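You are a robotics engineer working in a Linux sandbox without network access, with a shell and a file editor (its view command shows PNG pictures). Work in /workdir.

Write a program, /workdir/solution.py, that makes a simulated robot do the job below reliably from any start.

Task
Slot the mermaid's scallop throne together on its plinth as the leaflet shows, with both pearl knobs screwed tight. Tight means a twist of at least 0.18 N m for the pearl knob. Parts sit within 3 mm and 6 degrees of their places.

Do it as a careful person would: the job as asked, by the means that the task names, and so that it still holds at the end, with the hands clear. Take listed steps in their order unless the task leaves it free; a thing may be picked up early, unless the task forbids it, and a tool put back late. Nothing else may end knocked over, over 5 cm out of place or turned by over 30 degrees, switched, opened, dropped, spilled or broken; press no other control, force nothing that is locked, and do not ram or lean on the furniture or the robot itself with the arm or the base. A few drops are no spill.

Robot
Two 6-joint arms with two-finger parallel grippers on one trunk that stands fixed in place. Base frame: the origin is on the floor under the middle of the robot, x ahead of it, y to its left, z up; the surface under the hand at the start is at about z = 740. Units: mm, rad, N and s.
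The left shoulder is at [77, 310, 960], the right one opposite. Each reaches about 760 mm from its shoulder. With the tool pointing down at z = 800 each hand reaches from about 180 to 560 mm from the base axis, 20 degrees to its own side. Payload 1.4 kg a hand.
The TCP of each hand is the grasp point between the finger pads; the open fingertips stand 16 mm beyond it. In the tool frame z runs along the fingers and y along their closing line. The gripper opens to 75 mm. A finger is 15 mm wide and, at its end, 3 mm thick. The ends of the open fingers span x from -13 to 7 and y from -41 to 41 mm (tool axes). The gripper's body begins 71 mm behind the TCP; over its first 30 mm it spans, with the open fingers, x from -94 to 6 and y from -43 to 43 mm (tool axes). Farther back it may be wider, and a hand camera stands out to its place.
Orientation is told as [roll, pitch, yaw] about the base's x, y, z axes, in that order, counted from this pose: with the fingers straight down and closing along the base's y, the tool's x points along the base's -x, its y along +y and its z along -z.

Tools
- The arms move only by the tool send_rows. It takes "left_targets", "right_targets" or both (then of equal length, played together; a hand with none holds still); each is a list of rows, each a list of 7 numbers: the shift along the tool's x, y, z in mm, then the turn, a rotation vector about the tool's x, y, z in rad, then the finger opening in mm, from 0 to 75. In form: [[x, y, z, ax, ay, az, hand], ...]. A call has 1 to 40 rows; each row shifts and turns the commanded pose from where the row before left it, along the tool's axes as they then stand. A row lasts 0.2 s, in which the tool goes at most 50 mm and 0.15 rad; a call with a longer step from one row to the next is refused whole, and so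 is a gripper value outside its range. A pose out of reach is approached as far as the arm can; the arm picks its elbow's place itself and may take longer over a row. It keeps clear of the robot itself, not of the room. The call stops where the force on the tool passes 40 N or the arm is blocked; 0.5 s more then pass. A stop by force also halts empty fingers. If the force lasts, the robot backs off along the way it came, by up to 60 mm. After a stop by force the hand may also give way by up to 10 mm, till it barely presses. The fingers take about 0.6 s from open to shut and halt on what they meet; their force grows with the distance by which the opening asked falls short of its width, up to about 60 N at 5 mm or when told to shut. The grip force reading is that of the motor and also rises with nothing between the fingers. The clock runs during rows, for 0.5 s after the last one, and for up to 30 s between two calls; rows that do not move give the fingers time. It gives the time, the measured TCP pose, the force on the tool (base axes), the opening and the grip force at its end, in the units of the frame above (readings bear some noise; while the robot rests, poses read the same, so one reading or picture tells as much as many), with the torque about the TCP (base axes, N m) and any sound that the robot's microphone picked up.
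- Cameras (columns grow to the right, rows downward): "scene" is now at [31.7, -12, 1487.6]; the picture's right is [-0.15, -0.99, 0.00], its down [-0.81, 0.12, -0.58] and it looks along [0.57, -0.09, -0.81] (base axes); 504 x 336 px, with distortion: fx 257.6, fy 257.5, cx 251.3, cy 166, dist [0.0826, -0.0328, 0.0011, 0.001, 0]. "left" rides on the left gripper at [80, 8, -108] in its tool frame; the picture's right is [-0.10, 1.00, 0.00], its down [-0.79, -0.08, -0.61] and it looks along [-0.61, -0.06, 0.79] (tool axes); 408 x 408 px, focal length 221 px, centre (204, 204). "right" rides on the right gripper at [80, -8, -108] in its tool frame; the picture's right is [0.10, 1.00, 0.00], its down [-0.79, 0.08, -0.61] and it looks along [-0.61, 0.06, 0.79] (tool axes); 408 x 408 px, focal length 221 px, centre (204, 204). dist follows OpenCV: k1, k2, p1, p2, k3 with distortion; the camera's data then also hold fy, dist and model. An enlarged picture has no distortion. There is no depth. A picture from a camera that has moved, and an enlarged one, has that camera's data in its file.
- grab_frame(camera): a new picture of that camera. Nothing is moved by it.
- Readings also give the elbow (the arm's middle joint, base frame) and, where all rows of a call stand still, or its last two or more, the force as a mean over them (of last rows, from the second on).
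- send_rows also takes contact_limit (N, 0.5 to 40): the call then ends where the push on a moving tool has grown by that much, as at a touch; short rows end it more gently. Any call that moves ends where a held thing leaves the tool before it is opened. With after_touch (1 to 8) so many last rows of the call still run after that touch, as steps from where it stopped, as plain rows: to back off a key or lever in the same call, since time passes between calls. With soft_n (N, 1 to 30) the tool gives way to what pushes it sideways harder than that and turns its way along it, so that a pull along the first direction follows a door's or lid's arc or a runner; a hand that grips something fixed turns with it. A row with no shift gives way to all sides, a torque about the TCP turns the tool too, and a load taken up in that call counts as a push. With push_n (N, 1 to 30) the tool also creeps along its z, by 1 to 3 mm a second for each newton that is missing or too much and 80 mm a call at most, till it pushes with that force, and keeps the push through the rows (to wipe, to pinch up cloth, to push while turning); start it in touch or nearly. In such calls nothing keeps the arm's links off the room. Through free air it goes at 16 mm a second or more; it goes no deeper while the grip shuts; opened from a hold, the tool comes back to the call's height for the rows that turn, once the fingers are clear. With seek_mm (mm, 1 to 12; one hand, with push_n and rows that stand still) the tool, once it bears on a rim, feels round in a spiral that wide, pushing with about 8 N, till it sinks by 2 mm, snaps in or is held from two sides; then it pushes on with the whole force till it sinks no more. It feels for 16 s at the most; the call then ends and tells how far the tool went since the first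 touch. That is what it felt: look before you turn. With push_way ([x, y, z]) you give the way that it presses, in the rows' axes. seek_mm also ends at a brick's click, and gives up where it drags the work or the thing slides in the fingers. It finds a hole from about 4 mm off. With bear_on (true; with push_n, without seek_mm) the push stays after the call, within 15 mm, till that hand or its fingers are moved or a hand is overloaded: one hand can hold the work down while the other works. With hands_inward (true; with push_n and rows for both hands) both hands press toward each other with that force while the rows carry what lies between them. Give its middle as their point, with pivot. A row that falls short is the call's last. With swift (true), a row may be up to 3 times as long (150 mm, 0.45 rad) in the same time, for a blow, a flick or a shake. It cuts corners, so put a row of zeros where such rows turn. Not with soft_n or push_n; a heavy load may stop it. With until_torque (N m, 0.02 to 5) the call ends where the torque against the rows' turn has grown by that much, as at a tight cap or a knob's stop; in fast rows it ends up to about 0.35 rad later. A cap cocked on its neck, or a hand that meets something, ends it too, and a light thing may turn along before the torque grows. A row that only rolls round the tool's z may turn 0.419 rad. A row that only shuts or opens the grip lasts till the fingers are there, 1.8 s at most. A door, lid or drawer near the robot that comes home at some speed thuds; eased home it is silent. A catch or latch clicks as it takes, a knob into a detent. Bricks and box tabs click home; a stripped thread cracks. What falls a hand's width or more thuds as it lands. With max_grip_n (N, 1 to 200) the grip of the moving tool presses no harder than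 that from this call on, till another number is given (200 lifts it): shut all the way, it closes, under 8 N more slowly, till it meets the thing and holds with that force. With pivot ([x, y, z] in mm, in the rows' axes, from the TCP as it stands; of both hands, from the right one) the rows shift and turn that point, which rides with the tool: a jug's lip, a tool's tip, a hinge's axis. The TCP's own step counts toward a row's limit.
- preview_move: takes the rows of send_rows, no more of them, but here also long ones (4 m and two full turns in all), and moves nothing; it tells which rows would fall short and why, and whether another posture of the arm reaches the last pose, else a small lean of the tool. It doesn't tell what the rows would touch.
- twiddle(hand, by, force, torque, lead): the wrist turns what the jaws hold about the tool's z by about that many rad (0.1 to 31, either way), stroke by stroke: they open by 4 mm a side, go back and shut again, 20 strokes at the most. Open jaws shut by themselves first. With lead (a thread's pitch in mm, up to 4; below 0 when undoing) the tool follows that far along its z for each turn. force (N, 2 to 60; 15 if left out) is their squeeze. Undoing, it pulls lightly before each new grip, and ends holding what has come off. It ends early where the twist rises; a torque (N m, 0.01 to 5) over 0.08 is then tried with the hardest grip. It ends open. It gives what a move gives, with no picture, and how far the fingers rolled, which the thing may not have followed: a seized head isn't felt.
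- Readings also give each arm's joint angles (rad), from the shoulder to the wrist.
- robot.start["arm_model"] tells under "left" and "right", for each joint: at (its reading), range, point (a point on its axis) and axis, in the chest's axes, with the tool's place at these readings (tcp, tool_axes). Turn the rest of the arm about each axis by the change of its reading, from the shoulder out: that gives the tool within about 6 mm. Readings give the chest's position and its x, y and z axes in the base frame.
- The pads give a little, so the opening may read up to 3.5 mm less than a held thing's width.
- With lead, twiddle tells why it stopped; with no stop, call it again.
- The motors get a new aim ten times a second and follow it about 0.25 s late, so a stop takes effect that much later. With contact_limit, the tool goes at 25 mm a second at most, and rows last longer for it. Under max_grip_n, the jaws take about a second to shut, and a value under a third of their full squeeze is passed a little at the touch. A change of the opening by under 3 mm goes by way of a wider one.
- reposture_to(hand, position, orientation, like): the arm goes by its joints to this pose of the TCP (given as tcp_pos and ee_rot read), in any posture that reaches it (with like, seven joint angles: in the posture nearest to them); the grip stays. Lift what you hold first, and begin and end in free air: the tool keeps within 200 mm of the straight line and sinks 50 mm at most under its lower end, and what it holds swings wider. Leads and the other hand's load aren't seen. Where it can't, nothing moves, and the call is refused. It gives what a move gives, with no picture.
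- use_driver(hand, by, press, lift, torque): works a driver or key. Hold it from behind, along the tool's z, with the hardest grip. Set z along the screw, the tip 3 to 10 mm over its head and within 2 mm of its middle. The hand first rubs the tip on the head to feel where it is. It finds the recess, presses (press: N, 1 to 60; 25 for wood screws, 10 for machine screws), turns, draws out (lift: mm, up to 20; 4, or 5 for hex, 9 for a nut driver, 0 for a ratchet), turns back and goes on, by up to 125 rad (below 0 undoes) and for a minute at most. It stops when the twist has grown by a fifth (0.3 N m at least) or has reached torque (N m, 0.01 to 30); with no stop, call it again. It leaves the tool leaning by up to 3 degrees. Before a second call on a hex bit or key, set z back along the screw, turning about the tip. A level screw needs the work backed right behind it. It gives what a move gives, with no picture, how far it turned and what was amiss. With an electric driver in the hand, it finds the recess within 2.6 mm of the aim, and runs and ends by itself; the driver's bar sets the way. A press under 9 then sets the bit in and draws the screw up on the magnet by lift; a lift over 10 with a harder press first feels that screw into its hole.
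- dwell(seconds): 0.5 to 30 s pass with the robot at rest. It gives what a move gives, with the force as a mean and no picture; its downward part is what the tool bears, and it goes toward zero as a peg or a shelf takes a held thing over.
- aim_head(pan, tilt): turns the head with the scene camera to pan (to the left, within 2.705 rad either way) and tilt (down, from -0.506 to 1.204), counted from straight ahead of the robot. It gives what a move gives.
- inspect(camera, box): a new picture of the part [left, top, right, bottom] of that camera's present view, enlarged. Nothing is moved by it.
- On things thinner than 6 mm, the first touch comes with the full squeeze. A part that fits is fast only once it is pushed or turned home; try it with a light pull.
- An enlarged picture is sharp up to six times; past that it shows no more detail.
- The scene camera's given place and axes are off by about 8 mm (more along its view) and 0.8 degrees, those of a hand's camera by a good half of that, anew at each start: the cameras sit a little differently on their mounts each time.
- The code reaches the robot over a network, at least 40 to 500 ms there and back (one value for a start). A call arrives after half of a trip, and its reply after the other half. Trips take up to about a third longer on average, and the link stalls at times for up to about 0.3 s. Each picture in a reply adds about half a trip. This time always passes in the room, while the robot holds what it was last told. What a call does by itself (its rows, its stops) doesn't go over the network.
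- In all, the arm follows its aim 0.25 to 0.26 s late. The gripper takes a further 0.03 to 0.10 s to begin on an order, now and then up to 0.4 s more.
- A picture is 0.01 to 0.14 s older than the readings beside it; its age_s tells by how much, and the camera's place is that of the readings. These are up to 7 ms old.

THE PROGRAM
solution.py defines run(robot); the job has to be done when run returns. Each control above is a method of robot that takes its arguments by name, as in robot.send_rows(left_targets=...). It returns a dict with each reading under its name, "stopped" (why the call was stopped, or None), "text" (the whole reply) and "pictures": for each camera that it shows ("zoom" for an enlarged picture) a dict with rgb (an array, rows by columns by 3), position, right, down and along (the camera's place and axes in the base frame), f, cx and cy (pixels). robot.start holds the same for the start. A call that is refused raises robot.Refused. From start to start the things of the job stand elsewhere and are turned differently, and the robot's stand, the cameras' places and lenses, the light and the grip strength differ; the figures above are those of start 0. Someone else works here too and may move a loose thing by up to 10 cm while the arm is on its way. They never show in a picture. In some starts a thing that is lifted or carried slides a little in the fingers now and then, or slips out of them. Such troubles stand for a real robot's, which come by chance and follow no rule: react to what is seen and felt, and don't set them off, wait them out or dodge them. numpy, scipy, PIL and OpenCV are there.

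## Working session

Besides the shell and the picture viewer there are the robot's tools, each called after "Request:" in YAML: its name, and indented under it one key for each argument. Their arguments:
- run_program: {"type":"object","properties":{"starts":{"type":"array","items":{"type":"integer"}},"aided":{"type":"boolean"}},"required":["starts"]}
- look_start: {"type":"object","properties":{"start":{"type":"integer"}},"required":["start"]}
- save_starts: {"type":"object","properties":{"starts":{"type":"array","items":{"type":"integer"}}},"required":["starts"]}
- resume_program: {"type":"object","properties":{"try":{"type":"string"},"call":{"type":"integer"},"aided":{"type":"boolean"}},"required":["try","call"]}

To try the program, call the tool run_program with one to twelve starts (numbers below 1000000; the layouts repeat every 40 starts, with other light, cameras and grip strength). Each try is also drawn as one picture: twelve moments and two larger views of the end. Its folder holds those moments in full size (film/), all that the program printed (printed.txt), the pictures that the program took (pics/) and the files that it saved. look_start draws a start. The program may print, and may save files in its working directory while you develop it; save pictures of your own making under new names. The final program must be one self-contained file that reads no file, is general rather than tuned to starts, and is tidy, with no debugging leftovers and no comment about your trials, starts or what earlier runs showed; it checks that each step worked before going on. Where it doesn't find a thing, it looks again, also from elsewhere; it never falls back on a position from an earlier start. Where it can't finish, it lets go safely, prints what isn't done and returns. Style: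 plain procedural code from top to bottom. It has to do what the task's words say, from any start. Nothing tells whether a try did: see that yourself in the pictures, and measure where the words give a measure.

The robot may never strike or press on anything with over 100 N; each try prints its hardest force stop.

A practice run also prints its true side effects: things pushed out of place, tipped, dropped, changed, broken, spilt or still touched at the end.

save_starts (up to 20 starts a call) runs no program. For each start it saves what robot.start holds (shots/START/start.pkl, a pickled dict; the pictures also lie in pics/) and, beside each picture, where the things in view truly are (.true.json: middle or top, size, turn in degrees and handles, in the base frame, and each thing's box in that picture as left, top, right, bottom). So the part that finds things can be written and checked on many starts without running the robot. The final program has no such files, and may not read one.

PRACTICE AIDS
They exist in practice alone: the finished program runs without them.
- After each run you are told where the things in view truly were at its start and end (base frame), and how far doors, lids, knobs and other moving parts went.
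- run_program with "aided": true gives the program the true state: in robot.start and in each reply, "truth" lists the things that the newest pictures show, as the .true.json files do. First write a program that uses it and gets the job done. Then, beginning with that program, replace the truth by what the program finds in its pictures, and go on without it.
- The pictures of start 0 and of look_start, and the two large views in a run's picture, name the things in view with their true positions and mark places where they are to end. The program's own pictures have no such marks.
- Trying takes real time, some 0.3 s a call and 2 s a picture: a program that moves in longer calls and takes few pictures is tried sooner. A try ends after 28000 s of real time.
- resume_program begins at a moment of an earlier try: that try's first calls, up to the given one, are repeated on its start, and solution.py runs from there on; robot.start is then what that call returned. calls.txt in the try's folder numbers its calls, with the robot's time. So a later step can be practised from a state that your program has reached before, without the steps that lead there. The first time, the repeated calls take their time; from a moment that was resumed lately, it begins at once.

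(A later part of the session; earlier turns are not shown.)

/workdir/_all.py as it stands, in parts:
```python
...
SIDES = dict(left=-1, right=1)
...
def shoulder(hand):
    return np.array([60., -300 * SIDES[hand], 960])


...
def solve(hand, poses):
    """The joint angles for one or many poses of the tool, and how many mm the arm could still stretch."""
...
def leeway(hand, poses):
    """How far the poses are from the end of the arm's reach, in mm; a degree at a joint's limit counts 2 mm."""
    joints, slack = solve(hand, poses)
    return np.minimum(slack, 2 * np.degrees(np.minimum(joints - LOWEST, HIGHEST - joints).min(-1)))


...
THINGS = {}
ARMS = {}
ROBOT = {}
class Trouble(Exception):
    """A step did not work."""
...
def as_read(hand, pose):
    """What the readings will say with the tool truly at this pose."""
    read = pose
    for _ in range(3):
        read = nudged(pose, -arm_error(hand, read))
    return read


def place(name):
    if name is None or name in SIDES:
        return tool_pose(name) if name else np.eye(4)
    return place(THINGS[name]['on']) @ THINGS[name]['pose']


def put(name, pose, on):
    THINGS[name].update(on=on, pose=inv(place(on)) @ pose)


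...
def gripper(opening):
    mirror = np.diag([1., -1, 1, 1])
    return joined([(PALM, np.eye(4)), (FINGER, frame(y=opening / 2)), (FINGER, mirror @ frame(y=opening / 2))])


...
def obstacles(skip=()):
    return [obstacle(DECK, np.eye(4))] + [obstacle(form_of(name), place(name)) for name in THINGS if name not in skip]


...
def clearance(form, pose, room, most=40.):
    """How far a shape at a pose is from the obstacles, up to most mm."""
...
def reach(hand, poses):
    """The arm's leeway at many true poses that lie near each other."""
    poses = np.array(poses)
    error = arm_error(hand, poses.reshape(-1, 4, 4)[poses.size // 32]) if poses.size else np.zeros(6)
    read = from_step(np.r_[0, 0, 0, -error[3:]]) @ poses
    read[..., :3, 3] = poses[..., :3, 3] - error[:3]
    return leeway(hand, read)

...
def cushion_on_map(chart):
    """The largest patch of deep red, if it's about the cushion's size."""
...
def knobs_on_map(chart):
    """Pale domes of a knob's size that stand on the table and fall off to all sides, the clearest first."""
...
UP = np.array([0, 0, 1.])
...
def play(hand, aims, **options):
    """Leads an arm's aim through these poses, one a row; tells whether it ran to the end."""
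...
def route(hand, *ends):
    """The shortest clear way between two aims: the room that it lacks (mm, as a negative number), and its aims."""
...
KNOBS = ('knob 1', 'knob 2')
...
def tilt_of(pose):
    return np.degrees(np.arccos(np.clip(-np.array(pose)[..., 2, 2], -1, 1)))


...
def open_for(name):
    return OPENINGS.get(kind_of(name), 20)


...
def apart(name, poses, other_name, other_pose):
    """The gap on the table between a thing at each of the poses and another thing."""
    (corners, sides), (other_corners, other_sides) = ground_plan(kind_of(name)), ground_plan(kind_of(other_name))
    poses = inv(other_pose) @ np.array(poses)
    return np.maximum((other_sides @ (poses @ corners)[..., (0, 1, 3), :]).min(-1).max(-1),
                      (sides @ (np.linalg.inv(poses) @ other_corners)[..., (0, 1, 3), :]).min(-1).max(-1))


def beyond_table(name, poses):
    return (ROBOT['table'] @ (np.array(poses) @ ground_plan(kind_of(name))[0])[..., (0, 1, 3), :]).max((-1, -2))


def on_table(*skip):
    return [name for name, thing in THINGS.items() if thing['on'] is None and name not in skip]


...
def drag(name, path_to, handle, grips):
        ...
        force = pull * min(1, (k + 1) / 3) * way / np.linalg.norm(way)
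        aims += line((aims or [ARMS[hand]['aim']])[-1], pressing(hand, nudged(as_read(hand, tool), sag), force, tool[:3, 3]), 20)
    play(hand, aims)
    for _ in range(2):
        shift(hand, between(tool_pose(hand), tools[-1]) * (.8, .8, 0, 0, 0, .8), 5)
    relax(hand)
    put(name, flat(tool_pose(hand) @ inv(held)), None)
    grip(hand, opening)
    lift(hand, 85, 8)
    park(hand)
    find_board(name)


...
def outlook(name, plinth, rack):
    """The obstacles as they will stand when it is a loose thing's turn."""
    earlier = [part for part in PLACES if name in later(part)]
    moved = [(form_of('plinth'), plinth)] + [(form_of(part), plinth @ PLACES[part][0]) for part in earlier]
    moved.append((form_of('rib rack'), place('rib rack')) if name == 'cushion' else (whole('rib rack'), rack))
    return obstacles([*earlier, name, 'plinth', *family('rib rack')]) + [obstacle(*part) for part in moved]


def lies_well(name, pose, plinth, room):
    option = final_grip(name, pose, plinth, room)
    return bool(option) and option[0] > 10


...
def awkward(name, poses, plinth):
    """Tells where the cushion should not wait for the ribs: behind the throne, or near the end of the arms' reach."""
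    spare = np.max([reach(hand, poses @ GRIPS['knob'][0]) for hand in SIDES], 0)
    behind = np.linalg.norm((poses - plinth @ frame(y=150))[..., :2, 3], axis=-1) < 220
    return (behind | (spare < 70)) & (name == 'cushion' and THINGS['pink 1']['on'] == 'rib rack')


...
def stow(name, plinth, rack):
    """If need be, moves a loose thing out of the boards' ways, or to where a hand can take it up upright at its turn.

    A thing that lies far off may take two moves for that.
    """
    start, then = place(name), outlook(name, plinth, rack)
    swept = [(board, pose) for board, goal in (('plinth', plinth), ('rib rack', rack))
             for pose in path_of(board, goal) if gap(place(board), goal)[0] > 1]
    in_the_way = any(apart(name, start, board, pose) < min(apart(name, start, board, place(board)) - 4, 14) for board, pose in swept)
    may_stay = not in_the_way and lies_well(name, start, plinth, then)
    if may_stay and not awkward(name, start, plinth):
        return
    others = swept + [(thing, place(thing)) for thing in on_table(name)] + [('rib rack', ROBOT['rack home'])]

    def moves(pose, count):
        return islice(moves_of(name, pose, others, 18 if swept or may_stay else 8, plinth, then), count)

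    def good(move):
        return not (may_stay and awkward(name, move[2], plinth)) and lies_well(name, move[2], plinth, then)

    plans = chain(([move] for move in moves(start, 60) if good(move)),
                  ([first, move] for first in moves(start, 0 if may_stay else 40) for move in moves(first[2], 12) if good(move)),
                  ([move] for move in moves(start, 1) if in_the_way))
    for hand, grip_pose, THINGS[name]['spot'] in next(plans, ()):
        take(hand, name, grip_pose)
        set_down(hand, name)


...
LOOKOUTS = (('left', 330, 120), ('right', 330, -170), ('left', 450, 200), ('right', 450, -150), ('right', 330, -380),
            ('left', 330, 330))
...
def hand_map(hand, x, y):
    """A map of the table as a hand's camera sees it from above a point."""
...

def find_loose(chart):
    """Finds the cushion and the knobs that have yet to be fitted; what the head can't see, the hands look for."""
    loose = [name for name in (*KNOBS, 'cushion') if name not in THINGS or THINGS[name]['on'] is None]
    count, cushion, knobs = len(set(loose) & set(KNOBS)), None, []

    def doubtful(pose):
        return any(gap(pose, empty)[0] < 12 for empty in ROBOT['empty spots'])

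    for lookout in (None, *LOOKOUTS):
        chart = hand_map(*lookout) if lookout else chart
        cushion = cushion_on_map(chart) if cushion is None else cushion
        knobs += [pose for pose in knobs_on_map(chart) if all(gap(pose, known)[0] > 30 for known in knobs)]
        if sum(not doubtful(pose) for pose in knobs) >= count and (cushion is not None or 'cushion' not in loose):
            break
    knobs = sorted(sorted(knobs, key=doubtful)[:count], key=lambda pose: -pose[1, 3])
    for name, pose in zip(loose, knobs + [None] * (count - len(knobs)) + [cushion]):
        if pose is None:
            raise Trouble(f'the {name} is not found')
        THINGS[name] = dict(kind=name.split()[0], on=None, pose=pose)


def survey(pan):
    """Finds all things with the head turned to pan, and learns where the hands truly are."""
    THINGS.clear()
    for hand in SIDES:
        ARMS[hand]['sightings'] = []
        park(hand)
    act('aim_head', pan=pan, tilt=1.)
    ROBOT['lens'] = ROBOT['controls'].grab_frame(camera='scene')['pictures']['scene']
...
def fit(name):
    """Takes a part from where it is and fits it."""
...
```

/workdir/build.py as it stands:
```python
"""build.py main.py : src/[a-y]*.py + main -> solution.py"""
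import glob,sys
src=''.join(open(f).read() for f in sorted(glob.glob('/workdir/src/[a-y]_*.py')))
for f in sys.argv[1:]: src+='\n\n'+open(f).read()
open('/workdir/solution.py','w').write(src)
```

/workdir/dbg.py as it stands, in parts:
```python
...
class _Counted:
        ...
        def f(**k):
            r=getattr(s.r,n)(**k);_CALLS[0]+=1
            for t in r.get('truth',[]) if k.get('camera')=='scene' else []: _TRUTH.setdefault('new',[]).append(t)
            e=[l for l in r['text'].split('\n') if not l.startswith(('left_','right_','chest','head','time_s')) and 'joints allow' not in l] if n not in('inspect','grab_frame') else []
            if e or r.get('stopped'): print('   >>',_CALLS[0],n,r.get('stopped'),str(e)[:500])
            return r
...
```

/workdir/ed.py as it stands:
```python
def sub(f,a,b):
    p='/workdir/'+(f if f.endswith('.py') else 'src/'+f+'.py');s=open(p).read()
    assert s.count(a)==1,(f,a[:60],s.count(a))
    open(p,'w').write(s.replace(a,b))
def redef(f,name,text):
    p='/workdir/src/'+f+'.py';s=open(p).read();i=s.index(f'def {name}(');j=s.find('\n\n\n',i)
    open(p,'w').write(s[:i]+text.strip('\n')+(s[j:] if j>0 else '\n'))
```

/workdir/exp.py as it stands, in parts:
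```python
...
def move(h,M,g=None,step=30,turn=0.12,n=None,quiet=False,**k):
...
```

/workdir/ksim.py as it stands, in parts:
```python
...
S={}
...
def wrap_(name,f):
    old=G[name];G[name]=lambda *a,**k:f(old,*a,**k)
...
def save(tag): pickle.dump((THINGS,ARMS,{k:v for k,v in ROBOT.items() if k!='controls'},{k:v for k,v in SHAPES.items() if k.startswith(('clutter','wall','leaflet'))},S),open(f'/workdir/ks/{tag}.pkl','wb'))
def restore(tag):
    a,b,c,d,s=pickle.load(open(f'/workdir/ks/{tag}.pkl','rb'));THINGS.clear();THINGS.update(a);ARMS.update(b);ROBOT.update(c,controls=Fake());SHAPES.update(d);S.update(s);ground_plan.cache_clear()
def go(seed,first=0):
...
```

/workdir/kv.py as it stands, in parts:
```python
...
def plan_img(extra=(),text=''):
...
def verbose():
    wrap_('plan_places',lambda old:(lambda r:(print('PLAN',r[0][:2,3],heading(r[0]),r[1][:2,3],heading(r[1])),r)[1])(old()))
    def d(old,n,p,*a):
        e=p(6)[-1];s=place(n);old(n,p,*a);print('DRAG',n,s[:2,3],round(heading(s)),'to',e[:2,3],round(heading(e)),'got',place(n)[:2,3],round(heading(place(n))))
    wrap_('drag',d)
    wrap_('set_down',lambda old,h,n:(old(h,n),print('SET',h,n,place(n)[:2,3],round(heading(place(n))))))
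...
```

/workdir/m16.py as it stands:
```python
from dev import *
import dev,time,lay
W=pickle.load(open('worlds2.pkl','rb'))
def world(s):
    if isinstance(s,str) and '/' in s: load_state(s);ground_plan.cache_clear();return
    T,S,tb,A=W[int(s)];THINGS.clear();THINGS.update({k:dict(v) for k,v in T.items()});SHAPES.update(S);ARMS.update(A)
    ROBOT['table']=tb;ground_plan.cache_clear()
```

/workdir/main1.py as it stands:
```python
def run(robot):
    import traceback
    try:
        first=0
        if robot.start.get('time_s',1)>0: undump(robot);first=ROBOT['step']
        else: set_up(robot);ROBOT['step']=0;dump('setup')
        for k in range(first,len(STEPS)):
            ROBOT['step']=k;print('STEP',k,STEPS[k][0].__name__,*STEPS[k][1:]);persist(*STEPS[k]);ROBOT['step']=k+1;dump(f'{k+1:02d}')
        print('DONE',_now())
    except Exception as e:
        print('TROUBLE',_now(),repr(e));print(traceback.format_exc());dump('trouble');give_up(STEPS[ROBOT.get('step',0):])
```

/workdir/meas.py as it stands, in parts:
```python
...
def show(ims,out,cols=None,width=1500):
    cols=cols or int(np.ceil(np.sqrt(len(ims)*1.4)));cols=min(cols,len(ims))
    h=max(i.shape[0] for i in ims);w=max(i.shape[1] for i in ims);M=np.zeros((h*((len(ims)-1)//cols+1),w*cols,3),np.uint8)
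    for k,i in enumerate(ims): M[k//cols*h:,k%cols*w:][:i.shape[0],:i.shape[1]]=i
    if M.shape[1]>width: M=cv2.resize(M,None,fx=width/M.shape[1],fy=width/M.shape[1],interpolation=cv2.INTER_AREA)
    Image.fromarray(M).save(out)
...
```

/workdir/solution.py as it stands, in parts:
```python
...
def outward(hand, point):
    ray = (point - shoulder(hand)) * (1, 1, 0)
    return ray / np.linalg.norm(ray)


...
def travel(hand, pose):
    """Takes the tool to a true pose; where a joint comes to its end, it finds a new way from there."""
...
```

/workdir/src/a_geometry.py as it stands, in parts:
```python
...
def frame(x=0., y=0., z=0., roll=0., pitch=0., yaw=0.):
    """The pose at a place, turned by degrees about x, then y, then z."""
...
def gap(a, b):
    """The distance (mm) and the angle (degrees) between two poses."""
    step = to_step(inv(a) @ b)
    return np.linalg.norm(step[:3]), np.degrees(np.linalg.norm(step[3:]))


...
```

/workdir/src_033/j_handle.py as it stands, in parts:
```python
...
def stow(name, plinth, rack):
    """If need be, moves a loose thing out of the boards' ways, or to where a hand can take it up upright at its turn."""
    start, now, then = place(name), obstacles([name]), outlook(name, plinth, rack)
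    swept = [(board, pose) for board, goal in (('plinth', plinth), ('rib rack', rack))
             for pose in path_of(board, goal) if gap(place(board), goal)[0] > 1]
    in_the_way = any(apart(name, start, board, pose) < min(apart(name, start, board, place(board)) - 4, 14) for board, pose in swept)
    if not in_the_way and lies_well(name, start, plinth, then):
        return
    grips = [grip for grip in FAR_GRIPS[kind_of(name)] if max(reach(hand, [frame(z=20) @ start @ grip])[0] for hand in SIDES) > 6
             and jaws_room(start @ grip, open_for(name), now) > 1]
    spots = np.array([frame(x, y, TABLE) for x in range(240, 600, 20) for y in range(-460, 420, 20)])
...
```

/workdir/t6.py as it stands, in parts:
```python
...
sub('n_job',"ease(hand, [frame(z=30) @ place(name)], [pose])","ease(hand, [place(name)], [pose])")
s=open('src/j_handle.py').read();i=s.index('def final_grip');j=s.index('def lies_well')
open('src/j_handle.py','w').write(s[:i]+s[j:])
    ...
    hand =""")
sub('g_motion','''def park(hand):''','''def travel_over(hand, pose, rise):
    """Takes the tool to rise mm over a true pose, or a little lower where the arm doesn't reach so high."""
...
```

```bash
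cd /workdir && cat src/d_arm.py | sed -n 40,72p; cat ksim.py; cat src/e_world.py | sed -n 1,174p | grep -n "def \|^[A-Z]"
```

```text
    elbow = bend + np.arctan2(60, 245)
    joints = np.stack([side * pan, upper, elbow, pitch - upper - elbow + np.pi / 2,
                       np.pi / 2 - side * np.arcsin(aside[..., 0].clip(-1, 1)),
                       side * np.arctan2(up[..., 1], up[..., 2])], -1)
    return joints, UPPER_ARM + FOREARM - span


def leeway(hand, poses):
    """How far the poses are from the end of the arm's reach, in mm; a degree at a joint's limit counts 2 mm."""
    joints, slack = solve(hand, poses)
    return np.minimum(slack, 2 * np.degrees(np.minimum(joints - LOWEST, HIGHEST - joints).min(-1)))


def jacobian(hand, joints):
    poses, side = links(hand, joints), SIDES[hand]
    axes = [pose[:3, k] * sign for pose, k, sign in zip(poses, (2, 1, 1, 1, 2, 0), (side, 1, 1, 1, -side, side))]
    return np.array([np.r_[np.cross(axis, poses[-1][:3, 3] - pose[:3, 3]), axis] for axis, pose in zip(axes, poses)]).T


def pointing(place, yaw=0., pitch=0.):
    """The tool's pose with the fingers down, raised forward by pitch and then turned by yaw."""
    return frame(*place, pitch=-pitch, yaw=yaw) @ DOWN


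def nudged(pose, step):
    """A pose shifted, and turned about its own origin, in the base's axes."""
    return frame(*(pose[:3, 3] + step[:3])) @ from_step(np.r_[0, 0, 0, step[3:]]) @ frame(*-pose[:3, 3]) @ pose


def between(a, b):
    """The step that nudges pose a into pose b."""
    return np.r_[b[:3, 3] - a[:3, 3], to_step(b @ inv(a))[3:]]

"""kinematic simulator: real planning and routes, stubbed vision and contact. usage: ksim.py seed..."""
from m16 import *
import dev,sys,time,traceback,copy
G=dev.__dict__
S={}
def true_of(hand,read):
    j=solve(hand,read)[0];return nudged(read,jacobian(hand,j)@S['off'][hand]+S['shift'])
def reply(text='',stopped=None):
    r=dict(time_s=S['t'],text=text,stopped=stopped)
    for h in SIDES:
        M=S['read'][h];r[h+'_tcp_pos']=M[:3,3];r[h+'_ee_rot']=Rotation.from_matrix((M@inv(DOWN))[:3,:3]).as_euler('xyz');r[h+'_gripper_width']=S['w'][h]
    return r
def note(*a): S['notes'].append(f"[{S['step']}] "+' '.join(str(x) for x in a))
class Fake:
    def send_rows(s,left_targets=None,right_targets=None,**k):
        h='left' if left_targets else 'right';rows=left_targets or right_targets
        S['read'][h]=S.get('cmd',{}).get(h,S['read'][h])
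        if S['travel']: room=obstacles(family(h));form=load(h);worst=(99,)
        for row in rows:
            assert np.linalg.norm(row[:3])<=50*(3 if k.get('swift') else 1) and np.linalg.norm(row[3:6])<=(.45 if k.get('swift') else .15 if np.linalg.norm(row[3:5])>1e-3 else .419),('row',row)
            M=S['read'][h]@from_step(np.array(row[:6]));S['t']+=.2
            if leeway(h,M)<0:
                note('short',sys._getframe(3).f_code.co_name,h,round(float(leeway(h,M))),S['subject'])
                if leeway(h,M)<-3: return reply('out of reach')
            S['read'][h]=M;S['w'][h]=max(row[6],thickness(S['subject'])-1) if row[6]==0 else row[6]
            if S['travel']:
                T=true_of(h,M);c=min(clearance(form,T,room,10.),over_table(form,T))
                L=links(h,solve(h,M)[0]+S['off'][h])
                l=min(clearance(f,p,room[1:],10.) for f,p in zip(LIMBS,L[1:]))
                if min(c,l)<worst[0]: worst=min(c,l),'limb' if l<c else 'hand',T,L
        if S['travel'] and worst[0]<1:
            what=[n for n in THINGS if n not in family(h) and (clearance(form,worst[2],[obstacle(form_of(n),place(n))],10.) if worst[1]=='hand' else min(clearance(f,p,[obstacle(form_of(n),place(n))],10.) for f,p in zip(LIMBS,worst[3][1:])))<1]
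            note('near',h,worst[1],round(worst[0],1),what)
        S['t']+=.7
        return reply()
def wrap_(name,f):
    old=G[name];G[name]=lambda *a,**k:f(old,*a,**k)
def _travel(old,h,p):
    S['travel']=True
    try: old(h,p)
    finally: S['travel']=False
wrap_('travel',_travel)
def _sight(h,names,pts): learn_error(h,true_of(h,read_pose(h)));return None,.2
def _approach(old,h,n,*a,**k):
    S['subject']=n
    if S['rng'].random()<S['push'] and kind_of(n) in FAR_GRIPS and THINGS[n]['on'] is None:
        for _ in range(50):
            a_=S['rng'].uniform(0,6.28);p=frame(*S['rng'].uniform(30,100)*np.array([np.cos(a_),np.sin(a_)]))@place(n)@frame(yaw=S['rng'].uniform(-30,30))
            if beyond_table(n,p)<-10 and p[0,3]>200 and min(apart(n,p,o,place(o)) for o in on_table(n))>10:
                put(n,p,None);S['push']/=3;raise Trouble(f'(pushed {n} to {p[:2,3].round()})')
    return old(h,n,*a,**k)
wrap_('approach',_approach)
def _find_board(n):
    if S['dragged']:
        r=S['rng'];put(n,frame(*r.normal(0,4,2))@place(n)@frame(yaw=r.normal(0,5 if n=='plinth' else 2.5)),None);S['dragged']=False
        for o in on_table(n):
            if apart(n,place(n),o,place(o))<-3 and o!='wall': note('overlap',n,o,round(float(apart(n,place(n),o,place(o)))))
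def _drag(old,n,*a,**k):
    S['dragged']=True;S['drags']+=1;return old(n,*a,**k)
wrap_('drag',_drag)
def _look():
    for h in SIDES: back_off(h)
    for h in SIDES:
        for n in family(h)[1:]:
            if THINGS[n].get('spot') is not None: set_down(h,n)
def _print(*a):
    if str(a[0]).startswith('Trouble'):
        e=sys.exc_info()[1];note(*a, '' if isinstance(e,Trouble) else traceback.format_exc())
def _final(old,n,*a):
    r=old(n,*a)
    if sys._getframe(2).f_code.co_name=='fit' and r and r[0]<8: note('merit',n,round(r[0]),r[1],round(float(tilt_of(r[2]))))
    return r
wrap_('final_grip',_final)
G.update(sight=_sight,spot=lambda *a:None,remeasure=lambda *a,**k:True,in_hand=lambda *a:np.ones(1),hand_view=lambda *a:None,head_view=lambda *a:None,
         find_board=_find_board,pressing=lambda h,aim,f,p:aim,look_again=_look,print=_print)
def _twist(h,n,tool,half):
    sag=close_on(h,n,tool,-half,200);roll(h,tool,-half,half,sag,8);return True
def _thread(h,n,goal,sag):
    roll(h,frame(z=6)@place('plinth')@goal@inv(THINGS[n]['pose']),0,THINGS[n]['stroke'],sag,8,3);return True
G.update(twist_home=_twist,start_thread=_thread)
def make(seed):
    r=S['rng']=np.random.default_rng(seed)
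    world(r.integers(20));anchor=place('rib rack')[:2,3];world(seed%20)
    for k in list(SHAPES):
        if k.startswith(('wall','leaflet','clutter')) and k not in THINGS: del SHAPES[k]
    d=(anchor-place('rib rack')[:2,3]+r.normal(0,10,2))*(seed>=20)
    for n in on_table(): THINGS[n]['pose']=frame(*d)@THINGS[n]['pose']
    tb=ROBOT['table'].copy();tb[:,2]-=tb[:,:2]@d;ROBOT['table']=tb
    for n in KNOBS:
        while place(n)[0,3]<195 or min(apart(n,place(n),o,place(o)) for o in on_table(n))<5 or beyond_table(n,place(n))>-5:
            put(n,frame(r.uniform(200,480),r.uniform(-340,150),TABLE),None)
    S.update(off={h:r.normal(0,.028,6)*(.7,.7,.7,1,1,1) for h in SIDES},shift=np.r_[r.normal(0,5,3),0,0,0],t=0,notes=[],travel=False,subject='panel 1',step=0,dragged=False,drags=0,push=.3,
             read={h:parking(h) for h in SIDES},w={h:75 for h in SIDES})
    ROBOT.update({'controls':Fake(),'reply':reply(),'rack home':place('rib rack'),'empty spots':[]})
    for h,n in (('right','plinth'),('left','rib rack')):
        ARMS[h]=dict(aim=parking(h),opening=75,sightings=[]);m=place(n)[:3,3];w=outward(h,m)
        S['read'][h]=pointing(m-90*w+200*UP,np.degrees(np.arctan2(w[1],w[0])),20);ROBOT['reply']=reply();_sight(h,0,0)
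        S['read'][h]=parking(h);ROBOT['reply']=reply()
def save(tag): pickle.dump((THINGS,ARMS,{k:v for k,v in ROBOT.items() if k!='controls'},{k:v for k,v in SHAPES.items() if k.startswith(('clutter','wall','leaflet'))},S),open(f'/workdir/ks/{tag}.pkl','wb'))
def restore(tag):
    a,b,c,d,s=pickle.load(open(f'/workdir/ks/{tag}.pkl','rb'));THINGS.clear();THINGS.update(a);ARMS.update(b);ROBOT.update(c,controls=Fake());SHAPES.update(d);S.update(s);ground_plan.cache_clear()
def go(seed,first=0):
    t=time.time()
    if first: restore(f'{seed}_{first}');S['notes']=[]
    else: make(seed)
    res='OK'
    for k,st in list(enumerate(dev.STEPS))[first:]:
        S['step']=k;save(f'{seed}_{k}')
        try: persist(*st)
        except Trouble: res=f'FAILED at {k} {st[0].__name__} {st[1:]}';break
    away=gap(ROBOT['rack home'],place('rib rack'))
    if res=='OK' and (away[0]>47 or away[1]>29): res=f'RACK {np.round(away)}'
    p=place('plinth');out=[]
    for n in S['notes']:
        if n not in out: out.append(n)
    sys.stdout.write(f"== {seed} {res} plinth {p[:2,3].round()} {round(heading(p))} drags {S['drags']} sim {round(S['t'])} real {round(time.time()-t)}\n"+''.join('     '+n+'\n' for n in out));sys.stdout.flush()
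if __name__=='__main__':
    os.makedirs('/workdir/ks',exist_ok=True)
    for a in sys.argv[1:]: go(*map(int,a.split(':')))
5:THINGS = {}
6:ARMS = {}
7:ROBOT = {}
14:def read_pose(hand):
19:def width(hand):
23:def error_likeness(a, b):
31:def arm_error(hand, pose):
42:def learn_error(hand, true_pose):
54:def tool_pose(hand):
59:def as_read(hand, pose):
67:def place(name):
73:def put(name, pose, on):
77:def family(name):
82:def form_of(name):
86:def joined(parts):
93:def whole(name):
97:def block(x0, x1, y0, y1, z0, z1):
101:def wire(solids, step=8.):
106:FINGER = wire([np.vstack([block(-7, 7, -.5, 3.5, 16, 16), block(-31, 7, -.5, 8.5, -12, -12)]),
108:PALM = wire([block(-95, 7, -47, 47, -105, -65), block(-85, -3, -40, 40, -250, -105), block(-10, 75, -14, 14, -135, -112),
110:LIMBS = [wire(solids, 30.) for solids in ([block(-35, 35, -35, 35, 0, 300)],
113:DECK = wire([block(-100, 175, -400, 400, 790, 855)], 20.)
117:def gripper(opening):
123:def claw(opening):
130:def arm_parts(hand):
135:def blockers(skip=()):
142:def obstacle(form, pose):
147:def obstacles(skip=()):
151:def outside(points, solids):
155:def clearance(form, pose, room, most=40.):
164:def over_table(form, pose):
168:def reach(hand, poses):
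```

```bash
cd /workdir && cat > e51.py <<'EOF'
from ed import *
redef('l_start','find_loose','''
def find_loose(chart):
    """Finds the cushion and the knobs that have yet to be fitted; what the head can't see, the hands look for.

    A knob is in doubt if it lies out of reach, or where a close look found none; a second sighting settles the latter.
    """
    loose = [name for name in (*KNOBS, 'cushion') if name not in THINGS or THINGS[name]['on'] is None]
    count, cushion, knobs, seen = len(set(loose) & set(KNOBS)), None, [], []

    def doubt(pose):
        far = min(np.linalg.norm((pose[:3, 3] - shoulder(hand))[:2]) for hand in SIDES) > 640
        misses, sightings = (sum(gap(pose, near)[0] < 14 for near in poses) for poses in (ROBOT['empty spots'], seen))
        return 9 * far + max(0, 3 * misses - 1 - sightings)

    for lookout in (None, *LOOKOUTS):
        chart = hand_map(*lookout) if lookout else chart
        cushion = cushion_on_map(chart) if cushion is None else cushion
        found = knobs_on_map(chart)
        knobs += [pose for pose in found if all(gap(pose, known)[0] > 30 for known in knobs)]
        seen += found
        if sum(not doubt(pose) for pose in knobs) >= count and (cushion is not None or 'cushion' not in loose):
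            break
    knobs = sorted(sorted(knobs, key=doubt)[:count], key=lambda pose: -pose[1, 3])
    for name, pose in zip(loose, knobs + [None] * (count - len(knobs)) + [cushion]):
        if pose is None:
            raise Trouble(f'the {name} is not found')
        THINGS[name] = dict(kind=name.split()[0], on=None, pose=pose)
''')
sub('j_handle','''    def good(move):
        return not (may_stay and awkward(name, move[2], plinth)) and lies_well(name, move[2], plinth, then)

    plans = chain(([move] for move in moves(start, 60) if good(move)),''','''    def good(move, margin=0):
        _, grip_pose, goal = move
        return (clearance(gripper(open_for(name)), goal @ grip_pose, now) > margin
                and not (may_stay and awkward(name, goal, plinth)) and lies_well(name, goal, plinth, then))

    plans = chain(([move] for margin in (12, 0) for move in moves(start, 60) if good(move, margin)),''')
sub('j_handle','start, then = place(name), outlook(name, plinth, rack)','start, now, then = place(name), obstacles([name]), outlook(name, plinth, rack)')
EOF
python3 e51.py; cat kv.py t36.py; ls ks | grep -E "^(14|30|35)_(2[0-3])"; (python3 ksim.py 14 35 > k1.txt 2>&1 &); python3 ksim.py 30 | head -30
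```

```text
from ksim import *
def plan_img(extra=(),text=''):
    im=np.full((560,1000,3),255,np.uint8);P=lambda p:(np.c_[480-np.array(p)[:,1],700-np.array(p)[:,0]]*.95).astype(np.int32)
    tb=ROBOT['table'];ys,xs=np.mgrid[:560,:1000];X=700-ys/.95;Y=480-xs/.95
    im[(X[...,None]*tb[:,0]+Y[...,None]*tb[:,1]+tb[:,2]).max(-1)>0]=215
    for n in THINGS:
        for s in form_of(n)['solids'][:2]:
            cv2.polylines(im,[cv2.convexHull(P(carry(place(n),s)))],True,(0,0,0) if THINGS[n]['on'] is None else (200,0,200))
        if THINGS[n]['on'] is None: cv2.putText(im,n,tuple(P([place(n)[:3,3]])[0].tolist()),0,.4,(0,100,0))
    for n,pose in extra: cv2.polylines(im,[cv2.convexHull(P(carry(pose,np.vstack(form_of(n)['solids']))))],True,(255,0,0))
    cv2.putText(im,text,(3,14),0,.5,(0,0,255));return im
def verbose():
    wrap_('plan_places',lambda old:(lambda r:(print('PLAN',r[0][:2,3],heading(r[0]),r[1][:2,3],heading(r[1])),r)[1])(old()))
    def d(old,n,p,*a):
        e=p(6)[-1];s=place(n);old(n,p,*a);print('DRAG',n,s[:2,3],round(heading(s)),'to',e[:2,3],round(heading(e)),'got',place(n)[:2,3],round(heading(place(n))))
    wrap_('drag',d)
    wrap_('set_down',lambda old,h,n:(old(h,n),print('SET',h,n,place(n)[:2,3],round(heading(place(n))))))
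if __name__=='__main__':
    ims=[]
    for a in sys.argv[1:]:
        restore(a);ims.append(plan_img(text=a))
    show(ims,cols=2,width=2000)
from kv import *
verbose()
for a in sys.argv[1:]:
    s,k=map(int,a.split(':'));go(s,k) if k else go(s)
14_20.pkl
14_21.pkl
14_22.pkl
14_23.pkl
30_20.pkl
30_21.pkl
30_22.pkl
35_20.pkl
35_21.pkl
35_22.pkl
== 30 OK plinth [ 411. -112.] -94 drags 11 sim 1183 real 30
     [0] Trouble: (pushed knob 1 to [520. -36.]) 
     [4] near right limb 0.4 ['wall']
     [18] merit orange 1 8 right 50
     [22] near left hand -9.3 ['pink 1']
```

```bash
cd /workdir && sleep 45; cat k1.txt | cut -c1-200 | head -30; ls ks_old | head -3
```

```text
== 14 FAILED at 23 fit ('cushion',) plinth [ 406. -109.] -82 drags 5 sim 1033 real 48
     [0] Trouble: (pushed knob 2 to [413.  36.]) 
     [0] Trouble: (pushed knob 2 to [487.  -1.]) 
     [23] Trouble: (pushed cushion to [420.  36.]) 
     [23] Trouble: no hand can fit the cushion 
== 35 FAILED at 22 fit ('pink 1',) plinth [ 406. -127.] -87 drags 16 sim 1005 real 24
     [22] near left hand -9.3 ['pink 1']
     [22] Trouble: the left arm has no clear way 
0_22.pkl
10_22.pkl
11_22.pkl
```

```bash
cd /workdir && cat > t40.py <<'EOF'
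from kv import *
verbose()
ims=[]
for s,k in ((14,23),(35,22)):
    go(s,k);ims.append(plan_img([('rib rack',ROBOT['rack home'])],text=str(s)))
show(ims,cols=2,width=2000)
EOF
python3 t40.py | cut -c1-200 | head -40
```

```text
SET left cushion [379.99  60.  ] -17
== 14 FAILED at 23 fit ('cushion',) plinth [ 406. -109.] -82 drags 5 sim 1033 real 4
     [23] Trouble: (pushed cushion to [420.  36.]) 
     [23] Trouble: no hand can fit the cushion 
DRAG rib rack [492.56 135.39] -135 to [565.6  122.51] -75 got [523.03 124.98] -98
== 35 FAILED at 22 fit ('pink 1',) plinth [ 406. -127.] -87 drags 16 sim 1005 real 3
     [22] near left hand -9.3 ['pink 1']
     [22] Trouble: the left arm has no clear way 
```

View /workdir/v/a.png

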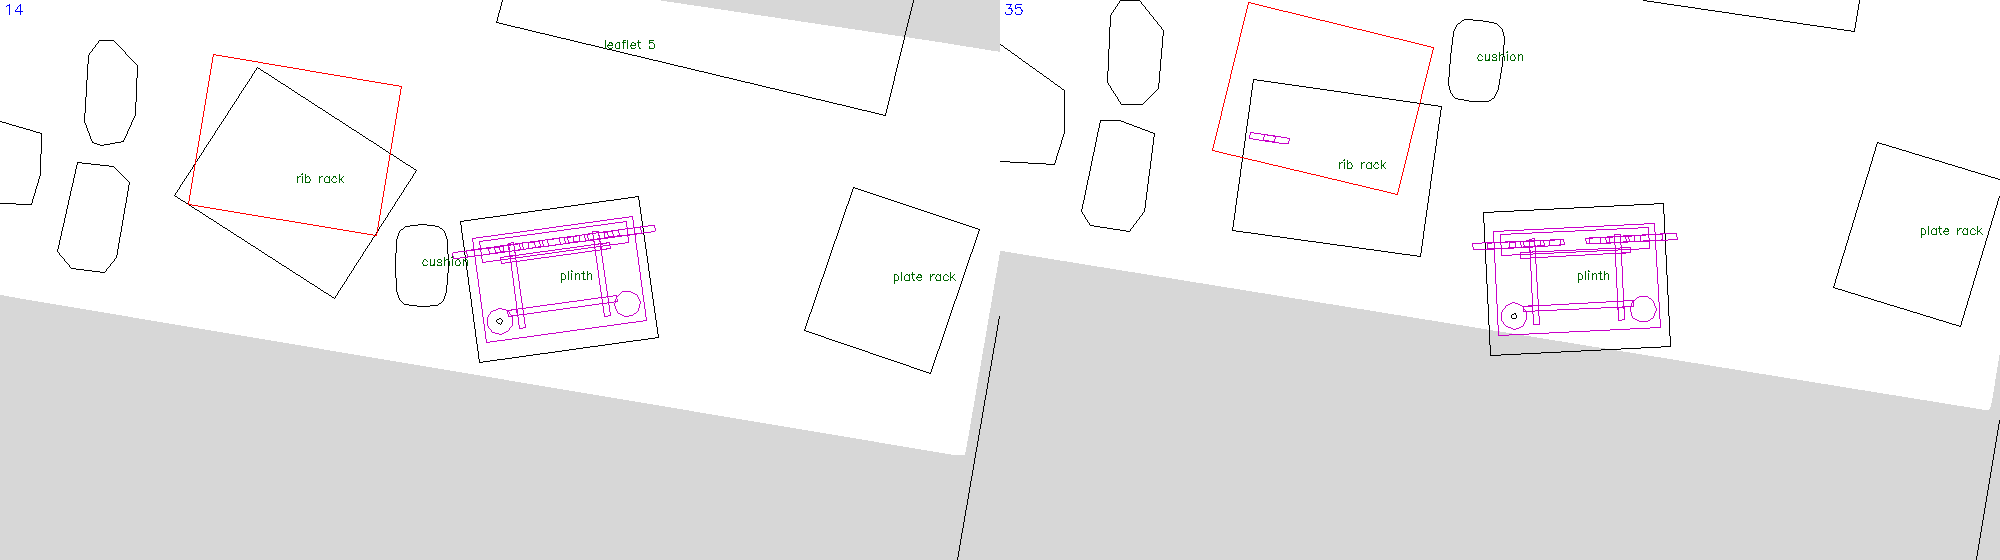

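```bash
cd /workdir && cat > e52.py <<'EOF'
from ed import *
redef('g_motion','lift','''
def lift(hand, height, stride=6., slants=(0,)):
    """Raises the tool as far as the arm reaches, by that one of the slants along the jaws that gets it highest."""
    aim, count, ways = ARMS[hand]['aim'], int(height / stride) + 1, []
    for slant in slants:
        step = height / count * (UP + slant * np.cross(aim[:3, 1], UP))
        way = [frame(*step * (k + 1)) @ aim for k in range(count)]
        ways.append(way[:max(1, np.append(leeway(hand, np.array(way)) > 2, False).argmin())])
    play(hand, max(ways, key=len))
''')
sub('j_handle','    lift(hand, 85, 8)\n','    lift(hand, 85, 8, (0, .4, -.4, .8, -.8, 1.5, -1.5))\n')
EOF
python3 e52.py; python3 t36.py 35:22 30:22 2:22| cut -c1-200 | head -40
cat > t41.py <<'EOF'
from kv import *
import ksim
r=np.random.default_rng(1);ims=[];n=0
for s in range(0,20):
    for j in range(3):
        try: restore(f'{s}_23')
        except Exception: continue
        for _ in range(99):
            a=r.uniform(0,6.28);p=frame(*r.uniform(60,100)*np.array([np.cos(a),np.sin(a)]))@place('cushion')@frame(yaw=r.uniform(-30,30))
            if beyond_table('cushion',p)<-10 and p[0,3]>200 and min(apart('cushion',p,o,place(o)) for o in on_table('cushion'))>10: break
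        put('cushion',p,None);S['push']=0;S['notes']=[];n+=1
        try: fit('cushion')
        except Trouble as e: sys.stdout.write(f'{s} {j} {e}\n');ims.append(plan_img(text=f'{s} {j}'));save(f'c{s}_{j}')
sys.stdout.write(f'{n}\n')
if ims: show(ims[:6],cols=2,width=2000)
EOF
timeout 500 python3 t41.py | head -30
```

```text
DRAG rib rack [492.56 135.39] -135 to [565.6  122.51] -75 got [523.03 124.98] -98
== 35 FAILED at 22 fit ('pink 1',) plinth [ 406. -127.] -87 drags 16 sim 1005 real 3
     [22] Trouble: the left arm has no clear way 
DRAG rib rack [505.01 159.86] -138 to [565.32 113.02] -70 got [524.5  135.73] -96
DRAG rib rack [524.5  135.73] -96 to [567.72 110.62] -68 got [568.56 106.44] -71
DRAG rib rack [568.56 106.44] -71 to [558.89 122.8 ] -73 got [555.11 123.57] -68
DRAG rib rack [555.11 123.57] -68 to [563.5  117.84] -81 got [560.13 121.48] -80
== 30 OK plinth [ 411. -112.] -94 drags 11 sim 1183 real 3
DRAG rib rack [485.11 145.38] -136 to [581.89 136.77] -71 got [514.41 130.19] -92
DRAG rib rack [514.41 130.19] -92 to [584.29 146.9 ] -69 got [590.33 146.86] -70
DRAG rib rack [590.33 146.86] -70 to [570.25 140.35] -74 got [569.94 135.34] -76
== 2 OK plinth [ 402. -124.] -92 drags 9 sim 1148 real 3
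3 1 no hand can fit the cushion
14 0 no hand can fit the cushion
60
```

View /workdir/v/a.png

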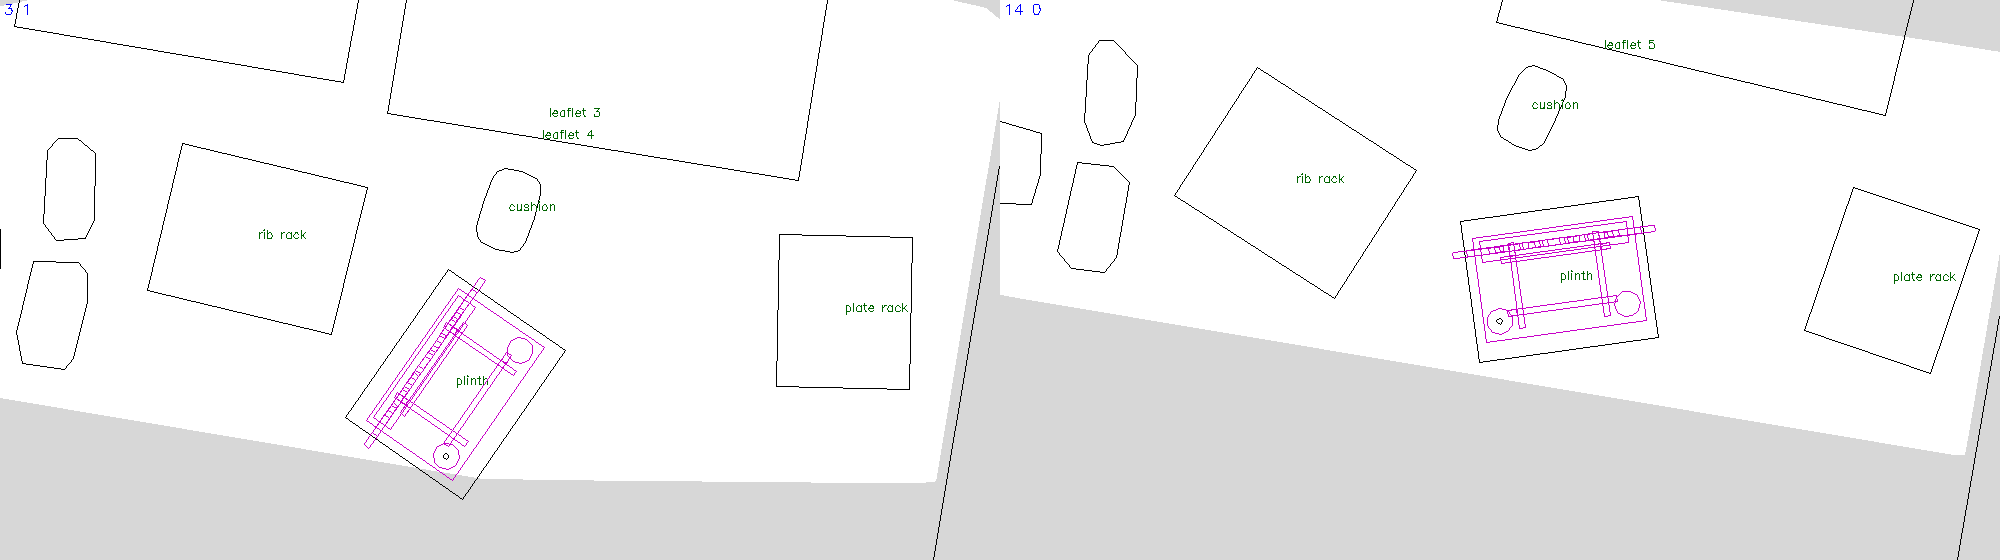

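```bash
cd /workdir && cat > t42.py <<'EOF'
from kv import *
verbose()
def cw(old,h,p):
    try: return old(h,p)
    except Trouble:
        e=as_read(h,p);sys.stdout.write(f"{h} {[f.name for f in traceback.extract_stack()[-9:-1]]} to {p[:3,3]} tilt {tilt_of(p):.0f} leeway {leeway(h,e)} {solve(h,e)} spare {route(h,ARMS[h]['aim'],e)[0]}\n");raise SystemExit
wrap_('clear_way',cw)
def bg(old,*a,**k):
    r=old(*a,**k)
    if sys._getframe(2).f_code.co_name=='drag': sys.stdout.write(f'grip {r and (r[0],r[1],tilt_of(r[2]),reach(r[1],[frame(z=z)@place(a[0])@r[2] for z in (0,30,45,60)]))}\n')
    return r
wrap_('best_grip',bg)
go(35,22)
EOF
python3 t42.py | cut -c1-400 | head
```

```text
grip None
grip (np.float64(6.996161626390725), 'left', np.float64(19.999999999999993), array([30.55, 22.51, 17.87, 12.81]))
DRAG rib rack [492.56 135.39] -135 to [565.6  122.51] -75 got [523.03 124.98] -98
grip (np.float64(11.555601157217097), 'left', np.float64(10.000000000000012), array([19.83, 12.76,  8.05, -1.93]))
left ['<lambda>', '_approach', 'approach', 'travel_over', '<lambda>', '_travel', 'travel', '<lambda>'] to [554.55 197.67 896.4 ] tilt 10 leeway -18.810443326101122 (array([0.04, 1.21, 0.25, 1.7 , 1.4 , 1.47]), np.float64(0.012414350883318548)) spare 0.0
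```

```bash
cd /workdir && cat > e53.py <<'EOF'
from ed import *
redef('g_motion','travel_over','''
def travel_over(hand, pose, rise):
    """Takes the tool to rise mm over a true pose, or a little lower and nearer where the arm doesn't reach that."""
    poses = [frame(*(rise - lower) * UP - nearer * outward(hand, pose[:3, 3])) @ pose
             for nearer in (0, 10, 20, 35) for lower in (0, 5, 10, 15)]
    travel(hand, poses[reach(hand, poses).clip(None, 5).argmax()])
''')
EOF
python3 e53.py; python3 t36.py 35:22 | cut -c1-200 | head -40; python3 build.py dbg.py main1.py; python3 -c "import ast;ast.parse(open('solution.py').read())"
(python3 ksim.py $(seq 0 2 79) > k1.txt 2>&1 &); (python3 ksim.py $(seq 1 2 79) > k2.txt 2>&1 &)
```

```text
DRAG rib rack [492.56 135.39] -135 to [565.6  122.51] -75 got [523.03 124.98] -98
DRAG rib rack [523.03 124.98] -98 to [568.   125.35] -73 got [567.39 126.53] -75
DRAG rib rack [567.39 126.53] -75 to [560.61 126.64] -77 got [555.53 124.67] -78
SET right cushion [ 500. -320.] 19
== 35 OK plinth [ 406. -127.] -87 drags 10 sim 1141 real 5
     [22] short glide left -7 pink 1
     [22] short shift left -1 pink 1
     [22] short shift left -3 pink 1
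     [23] Trouble: (pushed cushion to [611. -92.]) 
```

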